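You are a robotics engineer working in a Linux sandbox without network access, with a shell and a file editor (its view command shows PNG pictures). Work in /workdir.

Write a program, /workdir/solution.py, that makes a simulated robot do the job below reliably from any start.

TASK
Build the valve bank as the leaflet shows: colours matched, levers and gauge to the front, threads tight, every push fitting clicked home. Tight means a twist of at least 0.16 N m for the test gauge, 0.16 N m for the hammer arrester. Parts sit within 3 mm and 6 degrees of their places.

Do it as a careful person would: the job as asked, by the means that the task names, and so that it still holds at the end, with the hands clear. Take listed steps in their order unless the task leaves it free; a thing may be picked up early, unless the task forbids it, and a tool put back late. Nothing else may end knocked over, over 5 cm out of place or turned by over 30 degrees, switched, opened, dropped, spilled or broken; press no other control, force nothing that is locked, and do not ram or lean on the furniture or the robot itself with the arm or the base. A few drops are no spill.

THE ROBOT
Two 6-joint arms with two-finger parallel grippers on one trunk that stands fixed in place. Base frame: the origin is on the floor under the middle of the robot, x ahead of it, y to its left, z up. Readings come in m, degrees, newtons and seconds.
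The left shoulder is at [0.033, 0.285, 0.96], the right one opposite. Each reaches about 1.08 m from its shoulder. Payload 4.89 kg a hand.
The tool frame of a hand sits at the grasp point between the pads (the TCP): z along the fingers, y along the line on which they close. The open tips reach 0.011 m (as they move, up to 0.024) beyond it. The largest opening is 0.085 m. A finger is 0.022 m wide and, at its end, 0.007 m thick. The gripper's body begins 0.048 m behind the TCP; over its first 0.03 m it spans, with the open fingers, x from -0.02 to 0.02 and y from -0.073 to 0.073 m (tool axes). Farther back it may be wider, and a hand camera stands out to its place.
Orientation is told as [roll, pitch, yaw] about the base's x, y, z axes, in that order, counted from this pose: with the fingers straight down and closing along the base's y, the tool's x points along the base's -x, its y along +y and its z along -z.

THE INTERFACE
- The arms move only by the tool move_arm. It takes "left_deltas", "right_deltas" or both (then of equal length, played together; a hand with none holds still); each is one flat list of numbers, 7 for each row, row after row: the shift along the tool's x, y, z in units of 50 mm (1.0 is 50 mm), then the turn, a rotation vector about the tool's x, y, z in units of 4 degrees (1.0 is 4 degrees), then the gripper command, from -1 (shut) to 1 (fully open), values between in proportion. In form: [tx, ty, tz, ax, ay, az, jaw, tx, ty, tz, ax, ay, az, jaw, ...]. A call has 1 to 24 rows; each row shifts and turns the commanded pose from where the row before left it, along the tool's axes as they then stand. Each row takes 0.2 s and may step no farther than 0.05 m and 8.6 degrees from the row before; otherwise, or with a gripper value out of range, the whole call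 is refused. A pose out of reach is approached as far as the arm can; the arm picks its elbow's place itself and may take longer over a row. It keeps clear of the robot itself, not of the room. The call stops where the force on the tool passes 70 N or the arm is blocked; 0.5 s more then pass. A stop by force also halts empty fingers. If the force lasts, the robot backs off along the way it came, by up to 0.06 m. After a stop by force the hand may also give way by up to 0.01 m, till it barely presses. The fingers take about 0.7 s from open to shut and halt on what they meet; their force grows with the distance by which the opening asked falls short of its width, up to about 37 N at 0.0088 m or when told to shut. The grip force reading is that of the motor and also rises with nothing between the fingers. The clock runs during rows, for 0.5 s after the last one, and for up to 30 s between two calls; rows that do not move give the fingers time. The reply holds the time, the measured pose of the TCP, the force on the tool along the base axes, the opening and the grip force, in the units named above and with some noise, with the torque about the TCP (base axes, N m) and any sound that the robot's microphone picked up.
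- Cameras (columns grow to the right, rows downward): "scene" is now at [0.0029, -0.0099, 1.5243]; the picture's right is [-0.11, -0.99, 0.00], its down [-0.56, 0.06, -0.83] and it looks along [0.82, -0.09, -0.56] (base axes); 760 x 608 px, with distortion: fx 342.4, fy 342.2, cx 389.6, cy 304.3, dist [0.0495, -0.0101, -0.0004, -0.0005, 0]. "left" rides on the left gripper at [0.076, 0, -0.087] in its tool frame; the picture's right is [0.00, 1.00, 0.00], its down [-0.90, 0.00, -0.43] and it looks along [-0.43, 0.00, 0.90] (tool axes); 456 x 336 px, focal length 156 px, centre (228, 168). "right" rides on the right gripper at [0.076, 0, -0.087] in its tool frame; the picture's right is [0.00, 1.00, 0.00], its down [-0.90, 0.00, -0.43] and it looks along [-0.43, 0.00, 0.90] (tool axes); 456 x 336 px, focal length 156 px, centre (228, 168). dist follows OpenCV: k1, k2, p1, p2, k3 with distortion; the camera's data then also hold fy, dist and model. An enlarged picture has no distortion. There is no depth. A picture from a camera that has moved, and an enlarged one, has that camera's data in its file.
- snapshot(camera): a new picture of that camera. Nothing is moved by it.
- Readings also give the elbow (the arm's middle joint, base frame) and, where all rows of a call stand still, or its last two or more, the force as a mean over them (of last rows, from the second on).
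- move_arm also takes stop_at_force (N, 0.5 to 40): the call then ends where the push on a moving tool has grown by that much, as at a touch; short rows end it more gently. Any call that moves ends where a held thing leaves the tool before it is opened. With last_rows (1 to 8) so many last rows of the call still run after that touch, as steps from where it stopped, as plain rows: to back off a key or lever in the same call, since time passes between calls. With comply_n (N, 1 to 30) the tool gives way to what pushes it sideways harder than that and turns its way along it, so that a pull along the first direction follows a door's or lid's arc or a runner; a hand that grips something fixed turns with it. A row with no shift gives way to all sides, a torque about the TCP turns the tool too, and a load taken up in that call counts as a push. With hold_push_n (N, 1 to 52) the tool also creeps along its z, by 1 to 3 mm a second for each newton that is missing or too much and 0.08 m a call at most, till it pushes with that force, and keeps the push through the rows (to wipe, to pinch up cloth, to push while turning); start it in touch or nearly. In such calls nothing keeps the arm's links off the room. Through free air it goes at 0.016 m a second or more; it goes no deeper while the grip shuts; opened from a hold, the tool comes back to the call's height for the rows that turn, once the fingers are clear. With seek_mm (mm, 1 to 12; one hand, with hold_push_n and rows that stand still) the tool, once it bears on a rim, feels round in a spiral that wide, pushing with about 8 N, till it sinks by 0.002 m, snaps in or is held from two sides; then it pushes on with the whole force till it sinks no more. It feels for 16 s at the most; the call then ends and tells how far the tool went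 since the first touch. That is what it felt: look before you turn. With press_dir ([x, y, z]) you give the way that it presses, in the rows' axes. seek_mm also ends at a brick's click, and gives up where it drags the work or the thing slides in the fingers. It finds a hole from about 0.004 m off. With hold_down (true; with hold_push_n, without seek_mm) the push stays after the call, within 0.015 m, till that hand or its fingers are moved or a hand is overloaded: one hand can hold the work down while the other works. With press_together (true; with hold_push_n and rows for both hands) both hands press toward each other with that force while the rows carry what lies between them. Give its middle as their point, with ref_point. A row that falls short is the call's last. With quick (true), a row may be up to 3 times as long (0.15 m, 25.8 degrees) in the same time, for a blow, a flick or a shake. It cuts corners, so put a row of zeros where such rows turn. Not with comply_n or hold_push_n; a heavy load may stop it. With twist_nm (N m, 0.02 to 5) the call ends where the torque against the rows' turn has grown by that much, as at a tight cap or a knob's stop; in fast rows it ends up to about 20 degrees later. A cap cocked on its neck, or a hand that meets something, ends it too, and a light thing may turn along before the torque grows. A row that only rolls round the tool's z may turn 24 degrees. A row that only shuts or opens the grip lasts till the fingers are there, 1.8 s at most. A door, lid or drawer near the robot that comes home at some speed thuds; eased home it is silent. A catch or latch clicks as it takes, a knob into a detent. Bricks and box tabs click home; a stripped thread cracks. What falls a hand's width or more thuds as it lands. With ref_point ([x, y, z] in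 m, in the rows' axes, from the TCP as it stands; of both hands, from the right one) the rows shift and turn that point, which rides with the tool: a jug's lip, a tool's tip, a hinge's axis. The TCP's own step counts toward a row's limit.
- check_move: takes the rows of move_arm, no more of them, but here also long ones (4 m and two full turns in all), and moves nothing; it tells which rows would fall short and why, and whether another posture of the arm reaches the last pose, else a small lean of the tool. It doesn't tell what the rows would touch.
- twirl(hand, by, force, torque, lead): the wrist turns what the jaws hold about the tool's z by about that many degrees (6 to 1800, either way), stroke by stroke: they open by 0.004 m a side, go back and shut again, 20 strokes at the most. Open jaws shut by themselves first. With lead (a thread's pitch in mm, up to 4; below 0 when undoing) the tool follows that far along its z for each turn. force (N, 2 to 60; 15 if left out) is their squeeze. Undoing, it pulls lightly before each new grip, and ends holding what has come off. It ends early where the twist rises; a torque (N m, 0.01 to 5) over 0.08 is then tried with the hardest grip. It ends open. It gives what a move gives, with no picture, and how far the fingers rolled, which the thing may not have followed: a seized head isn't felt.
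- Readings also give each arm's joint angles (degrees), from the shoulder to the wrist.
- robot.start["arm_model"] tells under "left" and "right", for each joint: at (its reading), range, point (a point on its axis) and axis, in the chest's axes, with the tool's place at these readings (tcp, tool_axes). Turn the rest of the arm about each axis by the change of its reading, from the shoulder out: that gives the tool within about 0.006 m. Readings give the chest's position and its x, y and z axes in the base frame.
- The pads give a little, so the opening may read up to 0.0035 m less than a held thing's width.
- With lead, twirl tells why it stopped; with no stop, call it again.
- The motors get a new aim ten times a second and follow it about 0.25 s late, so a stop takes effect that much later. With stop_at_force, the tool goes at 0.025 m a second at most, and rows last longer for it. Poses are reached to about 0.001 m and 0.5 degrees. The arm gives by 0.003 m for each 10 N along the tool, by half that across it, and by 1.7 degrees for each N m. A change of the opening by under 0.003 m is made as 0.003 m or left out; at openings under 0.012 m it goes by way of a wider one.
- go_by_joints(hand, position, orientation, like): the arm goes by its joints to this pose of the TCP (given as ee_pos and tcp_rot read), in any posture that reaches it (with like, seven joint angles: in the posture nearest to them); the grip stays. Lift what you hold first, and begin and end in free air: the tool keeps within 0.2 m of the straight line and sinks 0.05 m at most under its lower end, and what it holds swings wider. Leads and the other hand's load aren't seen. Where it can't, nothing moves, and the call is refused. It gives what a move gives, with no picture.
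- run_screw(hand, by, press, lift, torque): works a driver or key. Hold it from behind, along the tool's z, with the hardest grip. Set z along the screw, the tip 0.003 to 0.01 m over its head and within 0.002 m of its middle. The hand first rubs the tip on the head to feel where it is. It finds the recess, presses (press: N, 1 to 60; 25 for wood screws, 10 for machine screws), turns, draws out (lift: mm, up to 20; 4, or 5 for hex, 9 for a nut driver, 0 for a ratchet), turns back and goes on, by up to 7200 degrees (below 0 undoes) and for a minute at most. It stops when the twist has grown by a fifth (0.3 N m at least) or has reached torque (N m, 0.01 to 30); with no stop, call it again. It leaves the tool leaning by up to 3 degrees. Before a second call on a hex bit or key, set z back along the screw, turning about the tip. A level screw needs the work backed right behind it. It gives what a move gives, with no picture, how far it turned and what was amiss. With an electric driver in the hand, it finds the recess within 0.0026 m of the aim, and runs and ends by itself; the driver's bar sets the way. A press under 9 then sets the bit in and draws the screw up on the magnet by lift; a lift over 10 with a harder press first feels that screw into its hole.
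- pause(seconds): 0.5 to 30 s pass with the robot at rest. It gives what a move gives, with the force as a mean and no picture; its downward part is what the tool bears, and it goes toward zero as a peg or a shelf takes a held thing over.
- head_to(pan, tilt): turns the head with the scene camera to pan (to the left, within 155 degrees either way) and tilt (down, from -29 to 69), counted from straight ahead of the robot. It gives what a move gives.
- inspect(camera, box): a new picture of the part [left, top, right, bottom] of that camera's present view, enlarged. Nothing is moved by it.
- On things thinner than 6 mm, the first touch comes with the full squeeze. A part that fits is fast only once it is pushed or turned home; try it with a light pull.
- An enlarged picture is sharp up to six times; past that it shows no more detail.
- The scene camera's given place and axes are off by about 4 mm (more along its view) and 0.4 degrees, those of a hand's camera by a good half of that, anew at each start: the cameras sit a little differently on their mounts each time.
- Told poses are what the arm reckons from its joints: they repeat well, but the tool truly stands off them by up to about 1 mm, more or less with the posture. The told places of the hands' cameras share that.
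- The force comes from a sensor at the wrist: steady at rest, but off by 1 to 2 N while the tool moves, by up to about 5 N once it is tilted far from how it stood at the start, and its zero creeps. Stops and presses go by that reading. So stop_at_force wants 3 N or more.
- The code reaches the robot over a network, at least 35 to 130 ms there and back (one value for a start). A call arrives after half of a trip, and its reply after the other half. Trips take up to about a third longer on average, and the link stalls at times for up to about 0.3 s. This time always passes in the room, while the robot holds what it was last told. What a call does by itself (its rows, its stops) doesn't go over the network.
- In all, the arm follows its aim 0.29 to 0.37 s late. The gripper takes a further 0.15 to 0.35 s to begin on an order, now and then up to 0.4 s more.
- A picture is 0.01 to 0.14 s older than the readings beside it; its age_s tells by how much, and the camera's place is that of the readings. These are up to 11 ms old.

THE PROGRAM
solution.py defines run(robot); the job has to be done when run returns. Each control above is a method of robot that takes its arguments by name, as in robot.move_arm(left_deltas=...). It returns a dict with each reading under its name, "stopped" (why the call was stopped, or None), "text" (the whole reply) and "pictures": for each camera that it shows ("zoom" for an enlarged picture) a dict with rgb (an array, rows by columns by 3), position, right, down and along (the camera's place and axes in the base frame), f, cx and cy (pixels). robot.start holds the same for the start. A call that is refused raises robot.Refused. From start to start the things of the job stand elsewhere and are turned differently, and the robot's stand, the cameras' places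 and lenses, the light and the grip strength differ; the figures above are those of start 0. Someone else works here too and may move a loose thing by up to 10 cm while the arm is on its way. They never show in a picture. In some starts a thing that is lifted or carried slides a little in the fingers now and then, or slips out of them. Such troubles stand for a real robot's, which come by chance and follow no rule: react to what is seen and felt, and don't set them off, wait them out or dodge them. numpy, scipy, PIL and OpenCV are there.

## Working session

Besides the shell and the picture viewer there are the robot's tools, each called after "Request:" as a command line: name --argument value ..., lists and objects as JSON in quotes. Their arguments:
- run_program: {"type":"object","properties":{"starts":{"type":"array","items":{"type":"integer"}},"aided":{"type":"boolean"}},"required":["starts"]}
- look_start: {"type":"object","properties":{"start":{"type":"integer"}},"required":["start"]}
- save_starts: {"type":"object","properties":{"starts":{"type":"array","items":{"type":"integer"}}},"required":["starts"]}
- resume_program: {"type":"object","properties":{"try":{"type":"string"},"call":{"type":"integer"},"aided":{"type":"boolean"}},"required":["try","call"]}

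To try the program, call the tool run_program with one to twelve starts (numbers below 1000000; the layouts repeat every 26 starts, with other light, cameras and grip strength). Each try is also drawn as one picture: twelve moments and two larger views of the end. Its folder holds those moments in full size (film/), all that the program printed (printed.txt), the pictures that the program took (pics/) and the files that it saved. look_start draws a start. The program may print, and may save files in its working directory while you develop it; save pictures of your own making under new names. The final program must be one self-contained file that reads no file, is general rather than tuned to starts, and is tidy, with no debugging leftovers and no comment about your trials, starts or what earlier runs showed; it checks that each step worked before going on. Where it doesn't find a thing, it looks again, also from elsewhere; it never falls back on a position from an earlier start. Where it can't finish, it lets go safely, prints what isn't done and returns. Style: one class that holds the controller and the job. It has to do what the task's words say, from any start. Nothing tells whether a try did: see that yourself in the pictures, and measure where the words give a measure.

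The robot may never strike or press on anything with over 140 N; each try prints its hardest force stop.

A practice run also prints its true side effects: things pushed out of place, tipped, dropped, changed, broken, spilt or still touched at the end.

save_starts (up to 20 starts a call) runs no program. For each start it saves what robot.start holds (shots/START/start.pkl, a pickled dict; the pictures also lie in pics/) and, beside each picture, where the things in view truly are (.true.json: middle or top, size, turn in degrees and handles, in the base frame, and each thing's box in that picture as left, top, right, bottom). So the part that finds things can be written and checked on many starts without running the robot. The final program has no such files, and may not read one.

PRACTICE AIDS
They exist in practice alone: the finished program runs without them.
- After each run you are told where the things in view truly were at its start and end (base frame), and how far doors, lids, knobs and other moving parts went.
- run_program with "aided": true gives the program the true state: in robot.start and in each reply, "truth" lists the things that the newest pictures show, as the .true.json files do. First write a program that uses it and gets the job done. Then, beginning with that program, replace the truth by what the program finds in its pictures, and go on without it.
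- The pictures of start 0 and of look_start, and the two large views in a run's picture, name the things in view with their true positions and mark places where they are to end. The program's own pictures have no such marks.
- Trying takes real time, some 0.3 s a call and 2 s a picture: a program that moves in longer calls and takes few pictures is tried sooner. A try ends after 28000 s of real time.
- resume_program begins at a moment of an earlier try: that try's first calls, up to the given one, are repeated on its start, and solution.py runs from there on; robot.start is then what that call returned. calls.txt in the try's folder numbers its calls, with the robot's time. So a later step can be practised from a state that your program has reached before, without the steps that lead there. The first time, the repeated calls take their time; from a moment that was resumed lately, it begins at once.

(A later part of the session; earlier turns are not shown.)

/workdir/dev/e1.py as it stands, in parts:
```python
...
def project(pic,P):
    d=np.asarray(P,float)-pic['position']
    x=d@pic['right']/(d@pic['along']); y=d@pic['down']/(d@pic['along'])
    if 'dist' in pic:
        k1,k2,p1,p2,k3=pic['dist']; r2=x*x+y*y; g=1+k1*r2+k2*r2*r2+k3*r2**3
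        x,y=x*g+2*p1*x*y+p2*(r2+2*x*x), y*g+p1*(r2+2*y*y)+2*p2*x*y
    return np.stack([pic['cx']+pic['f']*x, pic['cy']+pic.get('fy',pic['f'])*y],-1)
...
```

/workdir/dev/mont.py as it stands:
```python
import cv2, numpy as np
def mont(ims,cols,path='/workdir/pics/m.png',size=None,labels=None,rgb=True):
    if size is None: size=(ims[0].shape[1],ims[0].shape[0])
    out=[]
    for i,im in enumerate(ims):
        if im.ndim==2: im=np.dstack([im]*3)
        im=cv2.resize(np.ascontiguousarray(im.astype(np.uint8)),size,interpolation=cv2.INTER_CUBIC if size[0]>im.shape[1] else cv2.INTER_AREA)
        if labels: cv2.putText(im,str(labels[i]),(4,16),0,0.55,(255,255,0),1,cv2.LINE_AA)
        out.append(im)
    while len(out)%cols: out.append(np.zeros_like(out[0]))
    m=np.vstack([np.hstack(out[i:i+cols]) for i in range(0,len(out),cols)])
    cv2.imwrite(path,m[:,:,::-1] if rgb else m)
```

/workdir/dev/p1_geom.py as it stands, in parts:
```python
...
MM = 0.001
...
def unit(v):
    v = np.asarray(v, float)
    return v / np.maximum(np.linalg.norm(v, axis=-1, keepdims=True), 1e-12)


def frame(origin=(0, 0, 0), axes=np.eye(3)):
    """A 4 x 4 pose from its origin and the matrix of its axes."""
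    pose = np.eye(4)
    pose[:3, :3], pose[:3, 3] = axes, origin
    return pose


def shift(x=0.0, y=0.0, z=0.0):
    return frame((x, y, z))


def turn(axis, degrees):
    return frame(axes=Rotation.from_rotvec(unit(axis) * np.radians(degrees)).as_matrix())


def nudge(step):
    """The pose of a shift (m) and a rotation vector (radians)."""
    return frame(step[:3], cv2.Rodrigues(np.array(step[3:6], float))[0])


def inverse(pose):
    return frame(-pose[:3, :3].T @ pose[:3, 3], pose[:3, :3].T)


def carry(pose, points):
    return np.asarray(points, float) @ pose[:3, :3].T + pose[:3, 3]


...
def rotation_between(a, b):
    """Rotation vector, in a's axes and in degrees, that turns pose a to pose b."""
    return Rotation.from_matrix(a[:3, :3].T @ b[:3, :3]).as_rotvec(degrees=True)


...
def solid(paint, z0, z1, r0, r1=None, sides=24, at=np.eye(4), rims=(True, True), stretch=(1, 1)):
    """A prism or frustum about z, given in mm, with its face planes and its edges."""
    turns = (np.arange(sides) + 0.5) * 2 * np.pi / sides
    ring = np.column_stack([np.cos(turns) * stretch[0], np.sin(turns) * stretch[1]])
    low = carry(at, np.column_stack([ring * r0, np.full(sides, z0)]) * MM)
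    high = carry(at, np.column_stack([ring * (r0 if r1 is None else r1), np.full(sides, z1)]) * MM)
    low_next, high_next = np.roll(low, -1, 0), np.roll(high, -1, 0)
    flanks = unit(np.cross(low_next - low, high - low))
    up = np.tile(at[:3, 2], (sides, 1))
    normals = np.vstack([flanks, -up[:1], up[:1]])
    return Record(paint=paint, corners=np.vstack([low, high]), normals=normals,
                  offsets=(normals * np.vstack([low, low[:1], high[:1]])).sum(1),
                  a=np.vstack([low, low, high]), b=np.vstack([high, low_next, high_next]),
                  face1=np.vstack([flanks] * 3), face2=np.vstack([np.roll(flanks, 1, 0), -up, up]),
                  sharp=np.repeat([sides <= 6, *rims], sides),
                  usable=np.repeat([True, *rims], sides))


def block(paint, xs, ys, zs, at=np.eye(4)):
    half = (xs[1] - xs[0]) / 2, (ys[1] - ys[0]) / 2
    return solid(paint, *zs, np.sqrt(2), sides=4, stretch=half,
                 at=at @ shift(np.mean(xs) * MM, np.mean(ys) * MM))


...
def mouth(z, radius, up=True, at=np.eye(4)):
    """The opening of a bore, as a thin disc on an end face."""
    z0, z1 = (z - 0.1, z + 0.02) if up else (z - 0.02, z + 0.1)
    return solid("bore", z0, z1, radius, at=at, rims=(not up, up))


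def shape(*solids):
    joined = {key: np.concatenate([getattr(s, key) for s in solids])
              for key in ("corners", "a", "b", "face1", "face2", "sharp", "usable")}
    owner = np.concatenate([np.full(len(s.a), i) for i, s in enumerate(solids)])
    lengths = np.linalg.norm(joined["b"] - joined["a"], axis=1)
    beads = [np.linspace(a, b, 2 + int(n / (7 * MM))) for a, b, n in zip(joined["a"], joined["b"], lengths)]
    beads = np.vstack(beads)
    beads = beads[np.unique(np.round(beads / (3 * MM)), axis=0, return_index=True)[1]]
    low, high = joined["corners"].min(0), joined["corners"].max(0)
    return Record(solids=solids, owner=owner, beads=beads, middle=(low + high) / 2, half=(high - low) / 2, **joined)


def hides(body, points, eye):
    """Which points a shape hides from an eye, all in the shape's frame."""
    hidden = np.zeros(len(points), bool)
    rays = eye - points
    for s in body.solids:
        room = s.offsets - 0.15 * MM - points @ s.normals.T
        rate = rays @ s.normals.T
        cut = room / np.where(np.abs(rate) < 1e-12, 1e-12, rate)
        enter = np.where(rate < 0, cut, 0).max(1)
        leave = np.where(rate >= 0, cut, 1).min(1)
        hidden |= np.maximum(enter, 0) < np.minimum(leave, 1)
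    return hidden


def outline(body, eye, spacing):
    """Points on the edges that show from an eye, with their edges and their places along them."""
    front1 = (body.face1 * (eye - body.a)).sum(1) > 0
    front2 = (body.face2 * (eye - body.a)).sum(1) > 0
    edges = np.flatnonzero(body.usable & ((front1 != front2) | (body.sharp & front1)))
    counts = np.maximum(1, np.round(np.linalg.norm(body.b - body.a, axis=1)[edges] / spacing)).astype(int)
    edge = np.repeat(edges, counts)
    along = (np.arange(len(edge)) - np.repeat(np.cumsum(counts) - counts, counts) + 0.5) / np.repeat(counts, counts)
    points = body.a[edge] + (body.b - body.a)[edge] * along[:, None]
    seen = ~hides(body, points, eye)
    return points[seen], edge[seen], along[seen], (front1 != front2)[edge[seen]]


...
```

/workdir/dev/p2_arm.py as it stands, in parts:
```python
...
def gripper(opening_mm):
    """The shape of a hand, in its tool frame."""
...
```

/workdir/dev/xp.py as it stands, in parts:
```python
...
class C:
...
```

View /workdir/pics/m.png

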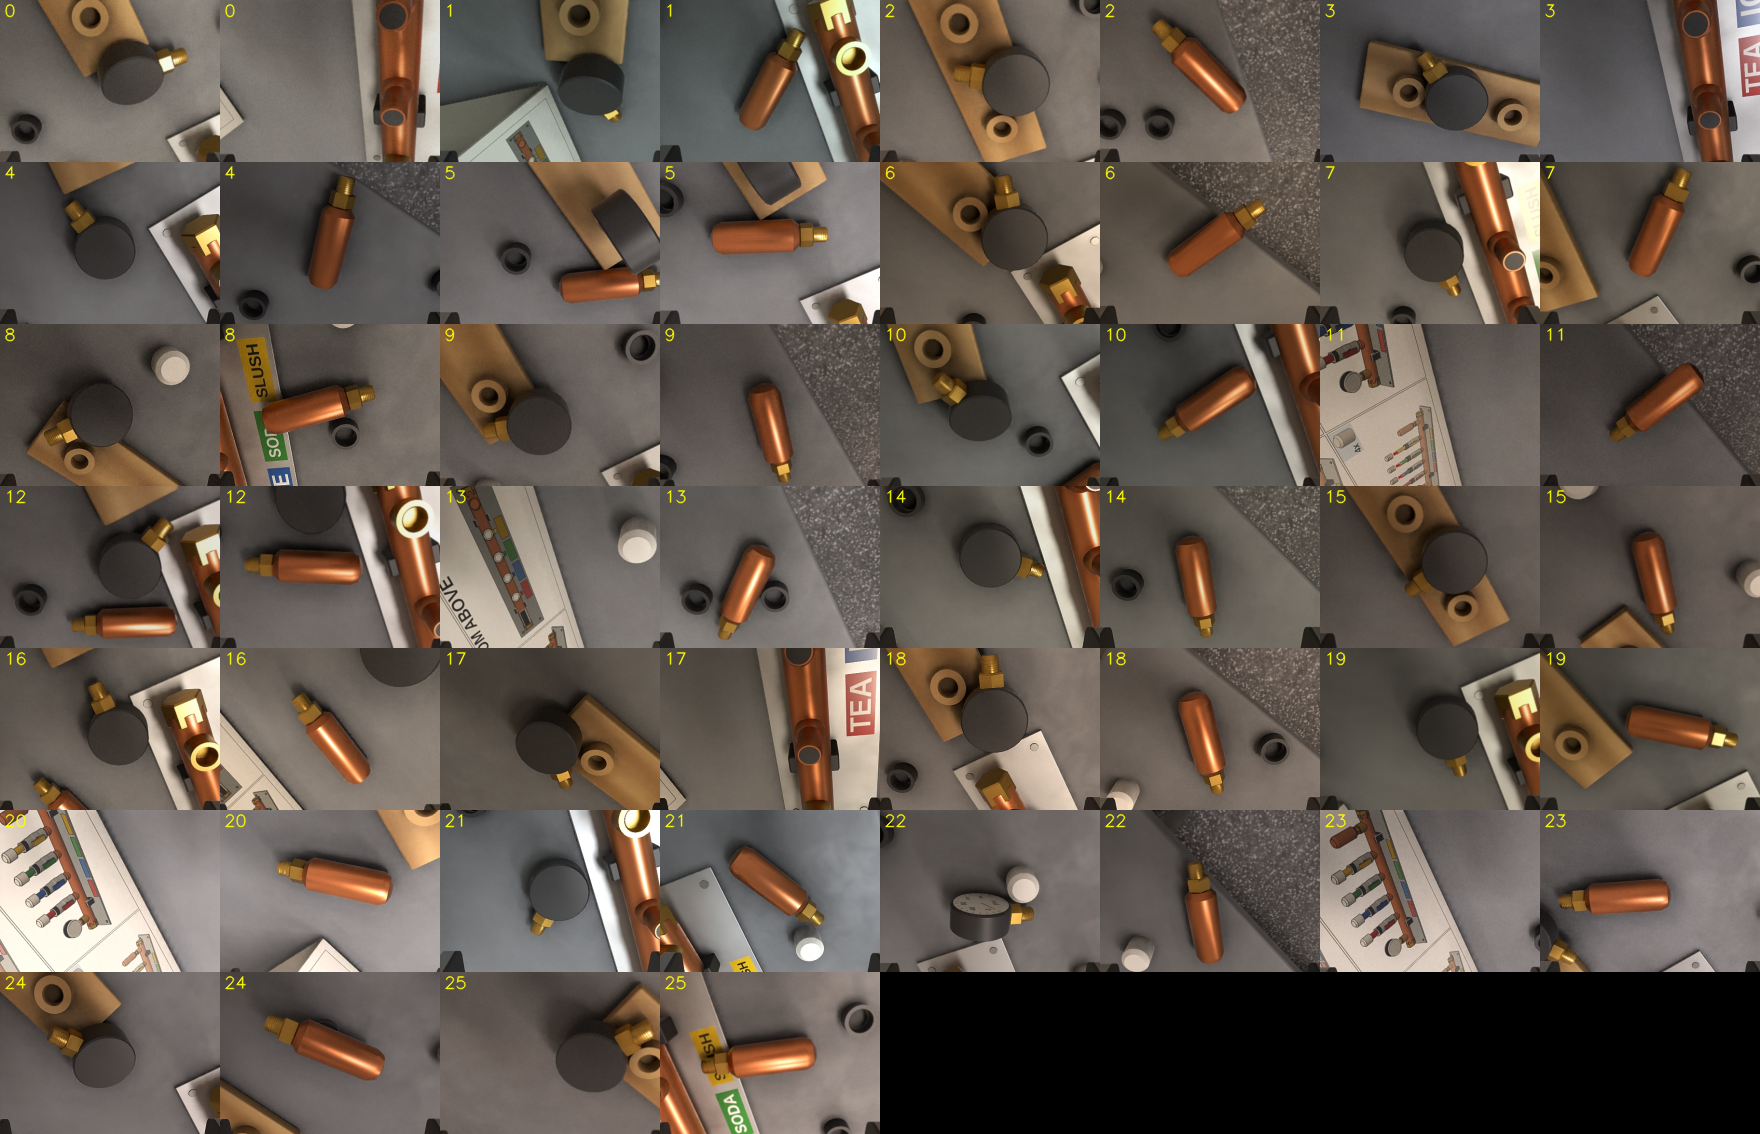

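```bash
cd /workdir && cat > dev/p3_see.py <<'EOF'


# ---------------------------------------------------------------- pictures and edges

def joined(pictures):
    """One picture out of enlargements that were taken from the same place."""
    f = pictures[0]["f"]
    scales = [f / p["f"] for p in pictures]
    corners = np.array([[-p["cx"] * s, -p["cy"] * s] for p, s in zip(pictures, scales)])
    low = corners.min(0)
    size = (corners.max(0) - low + pictures[0]["rgb"].shape[1::-1]).astype(int)
    rgb = np.full((size[1], size[0], 3), np.median(pictures[0]["rgb"], axis=(0, 1)), np.uint8)
    for p, s, corner in zip(pictures, scales, corners):
        warp = np.column_stack([s * np.eye(2), corner - low + (s - 1) / 2])
        cv2.warpAffine(p["rgb"], warp, tuple(size), rgb, cv2.INTER_LINEAR, cv2.BORDER_TRANSPARENT)
    return {**pictures[0], "rgb": rgb, "cx": -low[0], "cy": -low[1]}


def make_view(picture, camera):
    """A picture made ready for measuring. The camera holds its mount's correction and the table's grey."""
    axes = Rotation.from_matrix(np.column_stack([picture[k] for k in ("right", "down", "along")])).as_matrix()
    tone = np.log(cv2.GaussianBlur(picture["rgb"].astype(np.float32), (0, 0), 0.8) + 10)
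    if camera.grey is None:
        camera.grey = np.median(tone, axis=(0, 1))
    return Record(camera=camera, told=frame(picture["position"], axes), f=picture["f"], tone=tone,
                  centre=np.array([picture["cx"], picture["cy"]]) - 0.5, size=np.array(tone.shape[1::-1]),
                  blind=np.zeros(tone.shape[:2], np.uint8), paints={})


def eye_of(view):
    return view.told @ view.camera.mount


def project(view, points):
    local = carry(inverse(eye_of(view)), points)
    return view.centre + view.f * local[..., :2] / np.maximum(local[..., 2:], 0.01)


def on_level(view, pixel, height):
    """Where the ray through a pixel meets a level plane."""
    eye = eye_of(view)
    ray = eye[:3, :3] @ [*((pixel - view.centre) / view.f), 1]
    return eye[:3, 3] + ray * (np.asarray(height)[..., None] - eye[2, 3]) / min(ray[2], -0.05)


def shade(mask, view, solids, pose, margin=1):
    """Fill in a mask where placed solids show."""
    eye = eye_of(view)
    for s in solids:
        corners = carry(pose, s.corners)
        corners = corners[(corners - eye[:3, 3]) @ eye[:3, 2] > 0.02]
        if len(corners) > 2:
            hull = cv2.convexHull(np.clip(project(view, corners), -8000, 8000).round().astype(np.int32))
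            cv2.fillConvexPoly(mask, hull, 1)
            cv2.polylines(mask, [hull], True, 1, 2 * margin + 1)


def nearest_edges(view, spots, normals, reach):
    """For each spot the offset (pixels) along its normal to the likeliest edge, and that edge's contrast."""
    steps = np.arange(-np.ceil(reach) - 1, np.ceil(reach) + 1.01, 0.5)
    profile = 0
    for aside in (-1.5, 0, 1.5):
        grid = (spots + aside * normals[:, ::-1] * [-1, 1])[:, None] + steps[:, None] * normals[:, None]
        profile = profile + cv2.remap(view.tone, grid.astype(np.float32), None, cv2.INTER_LINEAR,
                                      borderMode=cv2.BORDER_REPLICATE) / 3
    profile = np.exp(profile / 2)
    change = 2 * (profile[:, 2:] - profile[:, :-2]) / np.exp(view.camera.grey / 2)
    light = change.mean(2, keepdims=True)
    contrast = np.sqrt(light[..., 0] ** 2 + 2 * ((change - light) ** 2).sum(2))
    before, here, after = contrast[:, :-2], contrast[:, 1:-1], contrast[:, 2:]
    peaks, steps = np.where((here >= after) & (here > before), here, 0), steps[2:-2]
    best = np.arange(len(spots)), (np.sqrt(peaks) * np.exp(-(steps / reach) ** 2)).argmax(1)
    bend = np.minimum(before - 2 * here + after, -1e-9)[best]
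    return steps[best[1]] + np.clip(0.25 * (before - after)[best] / bend, -0.5, 0.5), peaks[best]


def edge_terms(body, pose, view, reach, blockers=()):
    """How a placed shape's outline misses the edges of a view, looking as far as reach (m) from it."""
    eye = eye_of(view)
    spacing = max(1.5 * MM, body.half.max() / 50)
    points, edge = outline(body, carry(inverse(pose), eye[:3, 3]), spacing)
    points, tangents = carry(pose, points), unit(body.b - body.a)[edge] @ pose[:3, :3].T
    depth, spots = (points - eye[:3, 3]) @ eye[:3, 2], project(view, points)
    seen = (depth > 0.03) & ((spots > 3) & (spots < view.size - 4)).all(1)
    seen[seen] = view.blind[tuple(spots[seen, ::-1].round().astype(int).T)] == 0
    for thing in blockers:
        inward = inverse(thing.pose)
        seen[seen] = ~hides(thing.body, carry(inward, points[seen]), carry(inward, eye[:3, 3]))
    if seen.sum() < 8:
        return None
    points, tangents, depth, spots = points[seen], tangents[seen], depth[seen], spots[seen]
    along = project(view, points + tangents * 1e-4) - spots
    normals = unit(along[:, ::-1] * [-1, 1])
    scale = view.f / depth
    pixels = max(1.6, reach * np.median(scale))
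    miss, contrast = nearest_edges(view, spots, normals, pixels)
    length = np.minimum(np.linalg.norm(along, axis=1) / 1e-4 / scale, 1)
    slope = np.column_stack([normals, -((spots - view.centre) / view.f * normals).sum(1)]) * scale[:, None]
    support = np.clip((contrast - 0.012) / 0.04, 0, 1) * np.maximum(0, 1 - (miss / pixels) ** 2) ** 2
    return Record(points=points, slope=slope @ eye[:3, :3].T, miss=miss, support=support, length=length,
                  weight=support * length / 3, share=seen.mean())


def moved(pose, step, pivot):
    return frame(pivot) @ nudge(step) @ frame(-pivot) @ pose


def fit(body, pose, views, play, reaches=(3, 2, 1.3, 0.8, 0.6), blockers=()):
    """Move a shape till its outline lies on the views' edges. Play is how far it may be expected to move:
    mm along and degrees about the base's axes. Gives the pose and the share of the outline that is confirmed."""
    stiffness = 1 / np.square(np.multiply(play, [MM] * 3 + [np.radians(1)] * 3))
    total, confirmed = np.zeros(6), 0.0
    for reach in reaches:
        pivot = carry(pose, body.middle)
        terms = [t for t in (edge_terms(body, pose, v, reach * MM, blockers) for v in views) if t]
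        if not terms:
            return pose, 0.0
        rows = np.vstack([np.hstack([t.slope, np.cross(t.points - pivot, t.slope)]) for t in terms])
        weight, miss, length = (np.concatenate([getattr(t, k) for t in terms]) for k in ("weight", "miss", "length"))
        step = np.linalg.solve(rows.T * weight @ rows + np.diag(stiffness), rows.T @ (weight * miss) - stiffness * total)
        pose, total, confirmed = moved(pose, step, pivot), total + step, 3 * weight.sum() / length.sum()
    return pose, confirmed


def calibrate(body, pose, views, reaches=(7, 5, 4, 3, 2, 1.5, 1, 0.8, 0.8)):
    """Fit a shape that stands on the table together with the mounts of the cameras that see it."""
    cameras = list({id(v.camera): v.camera for v in views}.values())
    plays = [[50, 50, 0.01, 0.002, 0.002, 5]] + [c.play for c in cameras]
    stiffness = 1 / np.square(np.multiply(plays, [MM] * 3 + [np.radians(1)] * 3)).ravel()
    for reach in reaches:
        total = np.concatenate([np.zeros(6)] + [[*c.mount[:3, 3], *np.radians(rotation_between(np.eye(4), c.mount))]
                                                for c in cameras])
        normal, pull, confirmed = np.diag(stiffness), -stiffness * total, []
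        for view in views:
            t, eye = edge_terms(body, pose, view, reach * MM), eye_of(view)
            if t:
                rows, first = np.zeros((len(t.miss), len(total))), 6 + 6 * [c is view.camera for c in cameras].index(True)
                rows[:, :6] = np.hstack([t.slope, np.cross(t.points - pose[:3, 3], t.slope)])
                rows[:, first:first + 6] = -np.hstack([t.slope @ eye[:3, :3],
                                                       np.cross(t.points - eye[:3, 3], t.slope) @ eye[:3, :3]])
                normal, pull = normal + rows.T * t.weight @ rows, pull + rows.T @ (t.weight * t.miss)
                confirmed.append(t.support.mean())
        steps = np.linalg.solve(normal, pull).reshape(-1, 6)
        pose = moved(pose, steps[0], pose[:3, 3])
        for camera, step in zip(cameras, steps[1:]):
            camera.mount = camera.mount @ nudge(step)
    return pose, confirmed
EOF
python3 - <<'EOF'
s=open('/workdir/dev/p1_geom.py').read()
s=s.replace('''    """Points on the edges that show from an eye, with their edges and their places along them."""''','''    """Points on the edges that show from an eye, and the edge of each."""''')
s=s.replace("    return points[seen], edge[seen], along[seen], (front1 != front2)[edge[seen]]","    return points[seen], edge[seen]")
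s=s.replace('''    hidden = np.zeros(len(points), bool)
    rays = eye - points
    for s in body.solids:
        room = s.offsets - 0.15 * MM - points @ s.normals.T
        rate = rays @ s.normals.T
        cut = room / np.where(np.abs(rate) < 1e-12, 1e-12, rate)
        enter = np.where(rate < 0, cut, 0).max(1)
        leave = np.where(rate >= 0, cut, 1).min(1)
        hidden |= np.maximum(enter, 0) < np.minimum(leave, 1)
    return hidden''','''    hidden = np.zeros(len(points), bool)
    ways = unit(eye - points)
    for s in body.solids:
        near = np.flatnonzero(np.linalg.norm(np.cross(ways, s.middle - eye), axis=1) < s.radius)
        if len(near):
            room = s.offsets - 0.15 * MM - points[near] @ s.normals.T
            rate = (eye - points[near]) @ s.normals.T
            cut = room / np.where(np.abs(rate) < 1e-12, 1e-12, rate)
            hidden[near] |= np.where(rate < 0, cut, 0).max(1) < np.where(rate >= 0, cut, 1).min(1)
    return hidden''')
s=s.replace('''    return Record(paint=paint, corners=np.vstack([low, high]), normals=normals,
''','''    corners = np.vstack([low, high])
    return Record(paint=paint, corners=corners, normals=normals, middle=corners.mean(0),
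                  radius=np.linalg.norm(corners - corners.mean(0), axis=1).max(),
''')
s=s.replace('''    owner = np.concatenate([np.full(len(s.a), i) for i, s in enumerate(solids)])
''','').replace("owner=owner, ","")
s=s.replace("joined","merged")
open('/workdir/dev/p1_geom.py','w').write(s)
EOF
cat dev/t2b.py | head -30; cat dev/t3.py | head -32
```

```text
from shapefit import *
d=pickle.load(open('/workdir/runs/007_start0/geo.pkl','rb')); V={k:mkview(p) for k,p in d.items() if 'M' in k or k in('S1','S2')}
def manifold(P):
    along=shift(z=P['pz']*MM)@turn(X,-90)
    s=[solid('copper',-P['cap0'],P['cap0'],P['pr'],at=along,rims=(False,False)),
       block('steel',(-P['front'],P['back']),(-P['half'],P['half']),(0,P['pt']))]
    for i in range(4):
        at=shift(y=(1.5-i)*P['pitch']*MM)
        s+=[solid('copper',54,P['sz'],P['sr'],at=at,rims=(False,True)),mouth(P['sz'],P['sb'],at=at),solid('copper',40,50,10,at=at,rims=(False,False))]
        s[-1].usable[:]=False
        s+=[block('label',(-P['l0'],-P['l1']),(-P['lw'],P['lw']),(P['pt'],P['pt']+0.2),at=at)]
    for sg in (1,-1):
        at=shift(y=sg*P['port']*MM)
        s+=[solid('brass',44,P['qz'],P['qr'],at=at,rims=(False,True)),mouth(P['qz'],P['qb'],at=at)]
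        s+=[block('black',(-P['cw'],P['cw']),(-P['ch'],P['ch']),(P['pt'],P['cz']),at=shift(y=sg*P['clip']*MM))]
        s+=[solid('brass',*sorted((sg*P['cap0'],sg*P['cap1'])),P['capr'],sides=6,at=along@turn(Z,30))]
    return shape(*s)
P=dict(x=820,y=-11,z=740,yaw=0,pz=32,pr=14,cap0=182,cap1=194,capr=17,front=54,back=36,half=209,pt=3,pitch=60,sz=74,sr=7.5,sb=6,l0=49,l1=27,lw=26.5,port=161,qz=60,qr=10.5,qb=7,cw=18,ch=7,cz=31,clip=123)
sig={k:3 for k in P}; sig['z']=0.01; sig['pt']=1
for c in ('left','right','scene'):
    for i in range(6): P[f'{c}{i}']=0; sig[f'{c}{i}']=(2.5 if c!='scene' else 4) if i<3 else (4.5 if c!='scene' else 7)
for k in V:
    if k[0]!='S':
        for i in range(3): P[f'_{k}{i}']=0; sig[f'_{k}{i}']=0.1
def build(P):
    cams={k:shift(*[P.get(f'_{k}{i}',0)*MM for i in range(3)])@v.T@nudge(np.array([P[f'{v.cam}{i}'] for i in range(6)])*MM) for k,v in V.items()}
    return [(manifold(P),shift(P['x']*MM,P['y']*MM,P['z']*MM)@turn(Z,P['yaw']),list(V))],cams
s0={k:(v if k[-1].isdigit() and k[:3] in('lef','rig','sce') or k in('x','y','yaw') else 0) for k,v in sig.items()}
P.update(pickle.load(open('../data/P0.pkl','rb')))
for i in range(6): P[f'scene{i}']=0
from shapefit import *
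d=pickle.load(open('/workdir/runs/007_start0/geo.pkl','rb')); d2=pickle.load(open('/workdir/runs/006_start0/geo.pkl','rb'))
for k,c in dict(v1='left',v2='left',v3='left',g1='right',a1='right',s1='right',c1='right').items(): d[k]=d2[k]; d[k]['cam']=c
V={k:mkview(p) for k,p in d.items()}
C=pickle.load(open('../data/P1.pkl','rb'))
for v in V.values(): v.T=v.T@nudge(np.array([C[f'{v.cam}{i}'] for i in range(6)])*MM)
cams={k:v.T for k,v in V.items()}
def pz(P,n,T0): return T0@nudge(np.array([P[f'{n}{i}'] for i in range(6)])*MM*np.array([1,1,1,17,17,17]))
def free(P,sig,n,s):
    for i in range(6): P[f'{n}{i}']=0; sig[f'{n}{i}']=s[i]
def two(P,sig,build,pre=[4,3,2,2]):
    P,_,_=bundle(P,{k:(s if k[-1].isdigit() and k[0].isupper() else 0) for k,s in sig.items()},build,V,pre)
    P,ims,e=bundle(P,sig,build,V,[2,2,1.5,1.5,1,1,0.7]); print({k:round(float(v),2) for k,v in P.items()},e); return P,ims
out=[]
# valve: origin at centre, lever toward -x
def valve(P):
    h=P['h']
    return shape(*lathe('grey',[(-h,P['r']),(-P['b0'],P['r']),(-P['b1'],P['R']),(P['b1'],P['R']),(P['b0'],P['r']),(h,P['r'])]),mouth(h,P['bore']),mouth(-h,P['bore'],False),
      solid('grey',12,P['l0'],P['stem'],at=turn(Y,-90),rims=(False,False)),block('lever',(-P['l1'],-P['l0']),(-P['lw'],P['lw']),(-P['la'],P['lb'])))
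P=dict(h=28,r=12.4,b0=9,b1=5,R=13.4,bore=8.8,stem=5,l0=18.5,l1=24,lw=5,la=16,lb=16); sig={k:2 for k in P}
free(P,sig,'A',[3,3,3,1,1,5]); free(P,sig,'B',[3,3,3,5,5,5])
a=onz(V['V2'],(200,40),0.767); b=onz(V['V2'],(183,290),0.767); l=onz(V['V2'],(275,190),0.759); m=(a+b)/2
TB=aimed(m,b-a,m-l); TA=shift(0.6855,0.324,0.782)@turn(Z,-2)
P,ims=two(P,sig,lambda P:([(valve(P),pz(P,'A',TA),['v1','v3','V3','S3']),(valve(P),pz(P,'B',TB),['v2','V1','V2'])],cams))
print(pz(P,'A',TA)[:3,3],pz(P,'B',TB)[:3])
out+=[ims['V3'],ims['V2']]
def stem(P): return [*lathe('brass',[(0,P['tr']-1),(1,P['tr']),(P['tl'],P['tr'])]),solid('brass',P['tl'],P['hl'],P['hr'],sides=6,at=turn(Z,P['hx']))]
def gauge(P):
    at=shift(z=P['cz']*MM)@turn(Y,90)
    return shape(*stem(P),solid('black',-P['t0'],P['t1'],P['R'],sides=40,at=at))
P=dict(tr=6.5,tl=12,hl=24,hr=9.5,hx=0,cz=46,t0=11,t1=11,R=25); sig={k:2 for k in P}; free(P,sig,'A',[3,3,3,5,5,5])
tip=tri(V,{'R2':(250,35),'R3':(92,147),'R4':(353,186)}); ctr=tri(V,{'R2':(228,218),'R3':(266,181),'R4':(183,190)}); 
```

```bash
cd /workdir && cat > dev/lib.py <<'EOF'
import sys,pickle,time,os; sys.path.insert(0,'/workdir/dev')
os.environ['OMP_NUM_THREADS']='1'; os.environ['OPENBLAS_NUM_THREADS']='1'
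from mont import mont
for _f in ('p1_geom','p2_arm','p3_see','p4_parts','p5_find','p6_plan'):
    if os.path.exists(f'/workdir/dev/{_f}.py'): exec(compile(open(f'/workdir/dev/{_f}.py').read(),_f,'exec'))
np.set_printoptions(precision=4,suppress=True,linewidth=170)
def cams(): return {n:Record(mount=np.eye(4),grey=None,play=[4,4,6,.4,.4,.4] if n=='scene' else [2.5,2.5,3,.25,.25,.25]) for n in ('scene','left','right')}
def load(s):
    d=pickle.load(open(f'/workdir/data/sv/{s}.pkl','rb')); C=cams()
    def mk(p,cam):
        v=make_view(p,C[cam]); v.rgb=p['rgb']; v.name=p.get('name'); v.at=p.get('at'); v.cam=cam
        for h,T in p.get('pose',{}).items(): shade(v.blind,v,gripper(85).solids,T,3)
        return v
    D=Record(cams=C,truth=d['truth'],scene=mk(joined(d['tiles']),'scene'),cal=[mk(p,p['cam']) for p in d['cal']],looks=[mk(p,p['cam']) for p in d['looks']])
    P=d['cal'][2]['pose']['left'][:3,3]; D.rough=shift(P[0]+0.01,P[1]-0.15,0.74)
    return D
def draw(v,things,k=1,crop=None,col=(0,255,255)):
    im=cv2.resize(v.rgb,None,fx=k,fy=k,interpolation=cv2.INTER_CUBIC)
    for body,pose in things:
        pts=outline(body,carry(inverse(pose),eye_of(v)[:3,3]),2*MM)[0]
        for u in project(v,carry(pose,pts)):
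            if np.abs(u).max()<5000: cv2.circle(im,tuple(np.round(((u+0.5)*k-0.5)*16).astype(int)),12,col,-1,cv2.LINE_AA,4)
    if crop is not None:
        u=project(v,crop[0])*k; w=int(crop[1]*k*v.f/np.linalg.norm(crop[0]-eye_of(v)[:3,3])); im=cv2.getRectSubPix(im,(2*w,int(1.48*w)),tuple(map(float,u)))
    return im
def dims_terms(make,P,keys,pose,view,reach,blockers=()):
    """edge terms plus jacobian wrt shape parameters"""
    body=make.cache[0]; t=edge_terms(body,pose,view,reach,blockers)
    if t is None: return None,None
    loc=carry(inverse(pose),t.points); ab=body.b-body.a
    pts,e=outline(body,carry(inverse(pose),eye_of(view)[:3,3]),max(1.5*MM,body.half.max()/50))
    from scipy.spatial import cKDTree
    e=e[cKDTree(pts).query(loc)[1]]; al=((loc-body.a[e])*ab[e]).sum(1)/(ab[e]**2).sum(1)
    J=np.column_stack([(((b.a[e]+(b.b-b.a)[e]*al[:,None]-loc)@pose[:3,:3].T)*t.slope).sum(1)/0.01 for b in make.cache[1:]])
    return t,J
def prep(make,P,keys): make.cache=[make(P)]+[make({**P,k:P[k]+0.01}) for k in keys]
EOF
cat > dev/t5.py <<'EOF'
from lib import *
def manifold(P):
    along=shift(z=P['pz']*MM)@turn(X,-90)
    s=[solid('copper',-P['cap0'],P['cap0'],P['pr'],at=along,rims=(False,False)),
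       block('steel',(-P['front'],P['back']),(-P['half'],P['half']),(0,P['pt']))]
    for i in range(4):
        at=shift(y=(1.5-i)*P['pitch']*MM)
        s+=[solid('copper',54,P['sz'],P['sr'],at=at,rims=(False,True)),mouth(P['sz'],P['sb'],at=at),solid('copper',40,P['kz'],P['kr'],at=at,rims=(False,False))]
        s+=[block('label',(-P['l0'],-P['l1']),(-P['lw'],P['lw']),(P['pt'],P['pt']+0.2),at=at)]
    for sg in (1,-1):
        at=shift(y=sg*P['port']*MM)
        s+=[solid('brass',44,P['qz'],P['qr'],at=at,rims=(False,True)),mouth(P['qz'],P['qb'],at=at)]
        s+=[block('black',(-P['cw'],P['cw']),(-P['ch'],P['ch']),(P['pt'],P['cz']),at=shift(y=sg*P['clip']*MM))]
        s+=[solid('brass',*sorted((sg*P['cap0'],sg*P['cap1'])),P['capr'],sides=6,at=along@turn(Z,30))]
    return shape(*s)
P=dict(pz=28.5,pr=13.9,cap0=181,cap1=199.5,capr=15.5,front=54.5,back=34.5,half=210,pt=3.5,pitch=60,sz=72,sr=7.5,sb=6,kz=50,kr=10,l0=50,l1=28,lw=26,port=162.3,qz=58,qr=11,qb=7.7,cw=19.4,ch=7.6,cz=30,clip=125)
if os.path.exists('../data/man.pkl'): P=pickle.load(open('../data/man.pkl','rb'))[0]
keys=list(P); Ds=[load(s) for s in range(26)]; body=manifold(P); t0=time.time()
for s,D in enumerate(Ds):
    D.pose=D.rough
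    best=max((fit(body,shift(dx,dy)@D.rough@turn(Z,w),[D.scene],[20,20,.01,.01,.01,3],(8,6,4,3,2)) for dx in (-0.01,0,0.01) for dy in (0,) for w in (0,)),key=lambda r:r[1])
    D.pose,c=calibrate(body,best[0],[D.scene],(5,3,2))
    D.pose,c=calibrate(body,D.pose,[D.scene]+D.cal,(12,10,8,6,5,4,3,2,1.5,1,.8))
    print(s,D.pose[:2,3],'%.2f'%np.degrees(np.arctan2(D.pose[1,0],D.pose[0,0])),np.round(c,2),*[np.round(D.cams[k].mount[:3,3]/MM,1) for k in D.cams])
print(time.time()-t0)
pickle.dump((P,[(D.pose,{k:c.mount for k,c in D.cams.items()}) for D in Ds]),open('../data/man0.pkl','wb'))
EOF
cd dev && python3 t5.py
```

```text
0 [ 0.8302 -0.0082] -0.15 [0.68 0.21 0.23 0.25 0.17 0.29 0.18] [-1.  -0.4  2.4] [2.5 3.  2.3] [-0.1  4.7 -0.2]
1 [ 0.8201 -0.0104] 0.10 [0.73 0.79 0.71 0.8  0.71 0.85 0.79] [-1.   0.6  3.5] [ 1.5 -1.3 -2.8] [-1.9  1.1 -0.6]
2 [0.8314 0.0901] 0.24 [0.69 0.31 0.18 0.16 0.22 0.17 0.18] [0.4 0.9 9.3] [1.8 1.2 0.7] [-1.1  0.8 -1.4]
3 [ 0.8205 -0.1096] -0.22 [0.72 0.68 0.77 0.69 0.69 0.73 0.72] [-2.3  2.1  3.2] [-1.   2.8  2.4] [ 1.1 -2.4 -3.3]
4 [ 0.8202 -0.1106] -0.10 [0.71 0.6  0.44 0.27 0.43 0.73 0.49] [-0.9  1.  -1.8] [-0.6  1.8 -1.6] [-2.3  1.   0.6]
5 [0.8199 0.0393] 0.14 [0.72 0.65 0.74 0.71 0.73 0.73 0.82] [ 2.5 -0.1  2.9] [-1.6  0.6  1.6] [-2.1  0.1  1.6]
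6 [ 0.8252 -0.0602] -0.56 [0.74 0.32 0.4  0.18 0.19 0.18 0.24] [-1.8  3.9  7.9] [ 0.9  3.3 -7.1] [-2.1  0.4 -1. ]
7 [ 0.8346 -0.0626] -0.59 [0.74 0.21 0.29 0.16 0.19 0.23 0.18] [-3.3 -0.1  4.1] [ 1.4  0.7 -1.7] [0.3 0.3 0.5]
8 [0.8217 0.0892] -0.36 [0.71 0.24 0.85 0.33 0.77 0.23 0.84] [ 0.5  1.1 -3.1] [3.3 4.  1.6] [0.9 0.1 1.9]
9 [ 0.8224 -0.0113] 0.04 [0.73 0.28 0.24 0.63 0.57 0.42 0.25] [0.1 1.2 1.6] [ 1.2 -2.   4.8] [-3.3 -0.1  1.5]
10 [ 0.8205 -0.1108] 0.21 [0.69 0.75 0.71 0.72 0.61 0.77 0.74] [0.9 0.3 0.5] [-0.6 -0.  -0.9] [-1.  -3.3 -1.8]
11 [ 0.8305 -0.0085] 0.33 [0.69 0.27 0.3  0.19 0.25 0.26 0.27] [1.7 1.1 6.8] [ 1.1  3.9 -0.3] [-1.5  4.8 -1.5]
12 [ 0.8307 -0.0111] -0.33 [0.74 0.34 0.25 0.21 0.19 0.17 0.2 ] [-0.1  1.3  3. ] [-0.2  2.8 -0.9] [-1.2  1.2 -3.4]
13 [0.8206 0.0393] 0.20 [0.72 0.71 0.66 0.77 0.7  0.81 0.75] [1.1 1.3 0.8] [ 0.7 -1.3 -1.2] [0.4 0.9 1.9]
14 [ 0.8201 -0.1103] 0.05 [0.76 0.72 0.81 0.68 0.81 0.64 0.83] [1.3 2.6 5.4] [0.3 0.7 4.4] [ 0.9  2.4 -0.4]
15 [0.8277 0.0432] 0.86 [0.76 0.33 0.25 0.17 0.27 0.24 0.25] [2.7 1.1 3. ] [ 0.8  2.2 -5.3] [-1.5  0.7  3.3]
16 [ 0.8198 -0.011 ] 0.03 [0.72 0.81 0.62 0.81 0.65 0.84 0.66] [-0.5  2.4 -0. ] [ 0.7  1.3 -0.9] [-0.1 -1.6 -0.5]
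17 [ 0.8212 -0.0602] -0.07 [0.74 0.61 0.86 0.62 0.81 0.29 0.86] [-1.2  0.5 -2.8] [ 2.7  1.4 -3.6] [0.  0.5 3.2]
18 [ 0.8349 -0.0087] 0.12 [0.75 0.27 0.23 0.19 0.15 0.24 0.22] [1.6 0.3 5.6] [-1.1  0.4 -6.6] [-2.2 -0.9  0.8]
19 [ 0.8401 -0.0096] -0.00 [0.66 0.24 0.26 0.15 0.2  0.2  0.17] [-0.1  0.3  9.3] [0.1 1.2 0.5] [ 1.4  1.5 -8.6]
20 [ 0.8341 -0.0085] 0.13 [0.75 0.39 0.2  0.17 0.19 0.24 0.26] [ 1.1 -0.2  3. ] [-0.5 -1.4 -2.2] [-0.8 -0.7  2.3]
21 [ 0.8321 -0.0106] -0.05 [0.69 0.27 0.31 0.24 0.21 0.22 0.15] [-0.4  1.2  7.9] [1.  2.7 2. ] [-1.   1.3 -2.3]
22 [0.8334 0.0849] 0.05 [0.76 0.32 0.22 0.18 0.23 0.2  0.25] [0.3 1.4 5.2] [ 0.7 -0.8  6.2] [ 0.4  0.7 -0.2]
23 [ 0.8361 -0.0614] -0.31 [0.68 0.29 0.28 0.17 0.19 0.21 0.26] [-0.3 -0.5  5.9] [ 0.6  0.8 -2.6] [ 0.4  2.  -5.8]
24 [ 0.8341 -0.0123] -0.51 [0.74 0.29 0.25 0.13 0.17 0.14 0.17] [-1.4  0.1  2.8] [2.4 1.  1. ] [ 0.1  2.1 -3.1]
25 [ 0.8846 -0.0117] -0.02 [0.69 0.22 0.2  0.16 0.13 0.21 0.17] [-0.8 -0.5  3.2] [ 0.2 -1.3 -1.9] [ 0.2  0.7 -5.7]
19.741750240325928
```

```bash
cd /workdir/dev && python3 - <<'EOF'
s=open('t5.py').read()
i=s.index("for s,D in enumerate(Ds):")
s=s[:i]+'''for s,D in enumerate(Ds):
    best=max((fit(body,shift(dx,dy)@D.rough@turn(Z,w),[D.scene],[20,20,.01,.01,.01,3],(8,6,4,3,2)) for dx in (-0.01,0,0.01) for dy in (0,) for w in (0,)),key=lambda r:r[1])[0]
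    D.pose=shift(0.87 if s==25 else 0.82,round((best[1,3]+0.01)/0.05)*0.05-0.01,0.74)
    E=D.scene.told; D.cams['scene'].mount=inverse(E)@D.pose@inverse(best)@E
    D.pose,c=calibrate(body,D.pose,D.cal,(7,6,5,4,3,2,1.5))
    D.cams['scene'].mount=inverse(E)@D.pose@inverse(best)@E
    D.pose,D.c=calibrate(body,D.pose,[D.scene]+D.cal,(3,2,2,1.5,1,.8))
for it,reach in enumerate((1.5,1.5,1,1,0.8,0.8)):
    prep(manifold,P,keys); n=len(keys); H=np.eye(n)*0.3; g=np.zeros(n)
    for D in Ds:
        D.pose,D.c=calibrate(manifold.cache[0],D.pose,[D.scene]+D.cal,(reach,reach))
        cs=list(D.cams.values()); st=1/np.square(np.multiply([[50,50,.01,.002,.002,5]]+[c.play for c in cs],[MM]*3+[np.radians(1)]*3)).ravel()
        tot=np.concatenate([np.zeros(6)]+[[*c.mount[:3,3],*np.radians(rotation_between(np.eye(4),c.mount))] for c in cs])
        A=np.diag(np.r_[st,np.zeros(n)]); b=np.r_[-st*tot,np.zeros(n)]
        for v in [D.scene]+D.cal:
            t,J=dims_terms(manifold,P,keys,D.pose,v,reach*MM); eye=eye_of(v)
            rows=np.zeros((len(J),24+n)); f=6+6*list(D.cams).index(v.cam)
            rows[:,:6]=np.hstack([t.slope,np.cross(t.points-D.pose[:3,3],t.slope)])
            rows[:,f:f+6]=-np.hstack([t.slope@eye[:3,:3],np.cross(t.points-eye[:3,3],t.slope)@eye[:3,:3]]); rows[:,24:]=J
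            A+=rows.T*t.weight@rows; b+=rows.T@(t.weight*t.miss)
        K=np.linalg.solve(A[:24,:24],np.column_stack([A[:24,24:],b[:24]]))
        H+=A[24:,24:]-A[24:,:24]@K[:,:-1]; g+=b[24:]-A[24:,:24]@K[:,-1]
    for k,d in zip(keys,np.linalg.solve(H,g)): P[k]+=d
    print({k:round(float(v),2) for k,v in P.items()}) if it in (2,5) else 0
body=manifold(P)
for s,D in enumerate(Ds):
    D.pose,D.c=calibrate(body,D.pose,[D.scene]+D.cal,(1,.8,.8))
    print(s,D.pose[:2,3],'%.2f'%np.degrees(np.arctan2(D.pose[1,0],D.pose[0,0])),np.round(D.c,2),*[np.round(D.cams[k].mount[:3,3]/MM,1) for k in D.cams])
for k in D.cams:
    a=np.array([[*D.cams[k].mount[:3,3]/MM,*rotation_between(np.eye(4),D.cams[k].mount)] for D in Ds]); print(k,a.mean(0).round(2),a.std(0).round(2))
print(time.time()-t0)
pickle.dump((P,[(D.pose,{k:c.mount for k,c in D.cams.items()}) for D in Ds]),open('../data/man.pkl','wb'))
D=Ds[3]; mont([draw(v,[(body,D.pose)],2) for v in D.cal[:3]]+[draw(D.scene,[(body,D.pose)],2,(D.pose[:3,3]+[0,0.1,0.03],0.13))],2,size=(760,560))
'''
open('t5.py','w').write(s)
EOF
python3 t5.py
```

```text
{'pz': 27.92, 'pr': 13.43, 'cap0': 180.86, 'cap1': 199.63, 'capr': 15.33, 'front': 54.63, 'back': 34.51, 'half': 209.82, 'pt': 3.62, 'pitch': 60.05, 'sz': 72.0, 'sr': 7.44, 'sb': 5.69, 'kz': 50.0, 'kr': 10.21, 'l0': 49.66, 'l1': 28.28, 'lw': 25.68, 'port': 162.15, 'qz': 57.88, 'qr': 11.08, 'qb': 7.46, 'cw': 19.38, 'ch': 7.42, 'cz': 28.82, 'clip': 125.04}
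{'pz': 27.93, 'pr': 13.42, 'cap0': 180.81, 'cap1': 199.64, 'capr': 15.33, 'front': 54.62, 'back': 34.52, 'half': 209.79, 'pt': 3.64, 'pitch': 60.05, 'sz': 72.01, 'sr': 7.44, 'sb': 5.68, 'kz': 50.0, 'kr': 10.23, 'l0': 49.66, 'l1': 28.27, 'lw': 25.67, 'port': 162.13, 'qz': 57.89, 'qr': 11.08, 'qb': 7.45, 'cw': 19.38, 'ch': 7.37, 'cz': 28.82, 'clip': 125.07}
0 [ 0.8202 -0.0101] -0.16 [0.74 0.81 0.68 0.81 0.79 0.8  0.84] [-0.5  0.4 -4. ] [-1.5  0.1 -0.4] [ 0.2 -2.4 -2.5]
1 [ 0.8201 -0.0104] 0.11 [0.77 0.85 0.79 0.85 0.83 0.89 0.9 ] [-0.8 -2.5  4.5] [ 1.6 -1.5 -2.8] [-1.8  0.8 -0.7]
2 [0.8197 0.0896] 0.06 [0.74 0.8  0.81 0.83 0.79 0.89 0.85] [0.4 1.3 2. ] [-3.7  2.7  2.6] [-2.5  0.1  5.2]
3 [ 0.8205 -0.1095] -0.22 [0.77 0.77 0.86 0.79 0.81 0.88 0.85] [-2.3 -1.   4.2] [-0.8  2.8  2.4] [ 1.7 -3.  -2.2]
4 [ 0.82   -0.1103] -0.09 [0.79 0.82 0.84 0.83 0.88 0.87 0.86] [-1.  -1.7 -0.8] [-0.2  2.9 -1.1] [-0.1 -0.   1.3]
5 [0.8199 0.0392] 0.13 [0.75 0.72 0.81 0.79 0.81 0.86 0.9 ] [ 2.8 -1.5  4.2] [-1.6  0.4  1.4] [-2.3 -0.3  1.6]
6 [ 0.8204 -0.0604] 0.22 [0.8  0.82 0.83 0.84 0.86 0.86 0.87] [1.3 2.1 5.5] [-0.7 -1.6  1.5] [ 0.2  1.5 -0.7]
7 [ 0.8194 -0.0599] 0.12 [0.79 0.87 0.76 0.84 0.83 0.88 0.89] [-1.7  0.1 -6.2] [ 1.5  0.1 -1.9] [ 1.2 -1.4 -4.4]
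8 [0.8198 0.0891] 0.34 [0.75 0.81 0.88 0.82 0.81 0.81 0.83] [ 2.9 -0.8 -3.3] [-1.   0.   2.6] [-0.2 -0.2  2.3]
9 [ 0.82   -0.0102] -0.06 [0.76 0.76 0.7  0.8  0.82 0.9  0.87] [-0.5 -0.2  1.1] [-0.1 -3.   2.7] [-0.1 -3.1  0. ]
10 [ 0.8205 -0.1108] 0.22 [0.74 0.83 0.81 0.8  0.73 0.84 0.86] [ 0.9 -1.2  1.6] [-0.5 -0.2 -0.8] [-0.8 -3.5 -1.8]
11 [ 0.8201 -0.0098] -0.10 [0.73 0.78 0.76 0.79 0.82 0.85 0.88] [0.7 1.4 0.3] [-1.3 -2.2 -0.3] [ 1.4 -2.2 -4. ]
12 [ 0.8207 -0.01  ] -0.05 [0.77 0.83 0.7  0.83 0.73 0.87 0.79] [ 0.4  1.8 -3.1] [ 2.5 -1.4 -0.5] [-1.3 -0.5  5.4]
13 [0.8206 0.0393] 0.20 [0.76 0.78 0.75 0.84 0.8  0.91 0.87] [ 1.  -0.3  2. ] [ 0.8 -1.6 -1.3] [0.2 0.5 1.7]
14 [ 0.8202 -0.1104] 0.05 [0.8  0.82 0.86 0.8  0.86 0.79 0.84] [ 1.7 -0.2  6.5] [0.2 0.6 4.4] [ 0.9  2.3 -0.4]
15 [0.8196 0.0394] -0.05 [0.8  0.79 0.75 0.84 0.79 0.87 0.84] [ 1.9  0.9 -1.7] [ 1.   0.2 -0.7] [ 1.2 -0.3 -1.3]
16 [ 0.8198 -0.0108] 0.02 [0.77 0.85 0.84 0.86 0.86 0.86 0.87] [-0.5  0.2  1.3] [ 0.8  1.1 -0.6] [ 1.3 -2.1  0.3]
17 [ 0.8205 -0.0603] 0.21 [0.77 0.86 0.9  0.83 0.84 0.9  0.88] [-0.2 -2.  -2.2] [-1.6 -0.8 -3.3] [-0.4  0.3  3.4]
18 [ 0.8196 -0.0111] -0.09 [0.78 0.72 0.8  0.77 0.84 0.78 0.84] [ 1.8  0.4 -4.5] [-0.3 -2.   1.2] [ 2.1 -0.6 -0.2]
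19 [ 0.82  -0.009] -0.24 [0.71 0.83 0.77 0.84 0.83 0.89 0.88] [-1.5  2.  -4.5] [ 0.3 -2.9  3.4] [-0.2 -0.1 -1.8]
20 [ 0.8208 -0.01  ] -0.02 [0.79 0.8  0.72 0.82 0.81 0.84 0.76] [ 1.2  0.5 -5.5] [ 0.2  0.1 -0.9] [-1.7 -1.8  1.2]
21 [ 0.8204 -0.0102] 0.05 [0.73 0.81 0.78 0.85 0.87 0.91 0.89] [-0.1  0.8  0.2] [-0.4 -1.6 -0.6] [-2.9  2.5 -3. ]
22 [0.8204 0.0893] -0.09 [0.8  0.83 0.82 0.82 0.79 0.8  0.83] [-1.4  1.6 -2.7] [-0.7 -1.4  3.2] [-0.2 -2.4 -1.5]
23 [ 0.8198 -0.0602] -0.20 [0.74 0.86 0.82 0.85 0.87 0.87 0.86] [-0.9  0.4 -5. ] [-1.7  2.2  3.7] [-0.7 -1.8 -2.4]
24 [ 0.8199 -0.0106] -0.07 [0.79 0.77 0.83 0.83 0.88 0.87 0.88] [-0.7  0.4 -6.5] [-0.9 -0.2  0.8] [1.4 0.7 2.2]
25 [ 0.8701 -0.0097] -0.12 [0.75 0.81 0.7  0.85 0.77 0.87 0.73] [-2.5 -0.  -6.6] [-0.8 -0.2 -0.5] [ 1.3 -1.2  3.7]
scene [ 0.09  0.11 -0.89 -0.06 -0.06 -0.1 ] [1.43 1.21 3.89 0.2  0.21 0.19]
left [-0.35 -0.29  0.54  0.04  0.06 -0.06] [1.25 1.64 2.05 0.15 0.16 0.22]
right [-0.09 -0.7   0.06  0.01 -0.02  0.01] [1.35 1.58 2.59 0.11 0.16 0.22]
44.20489168167114
```

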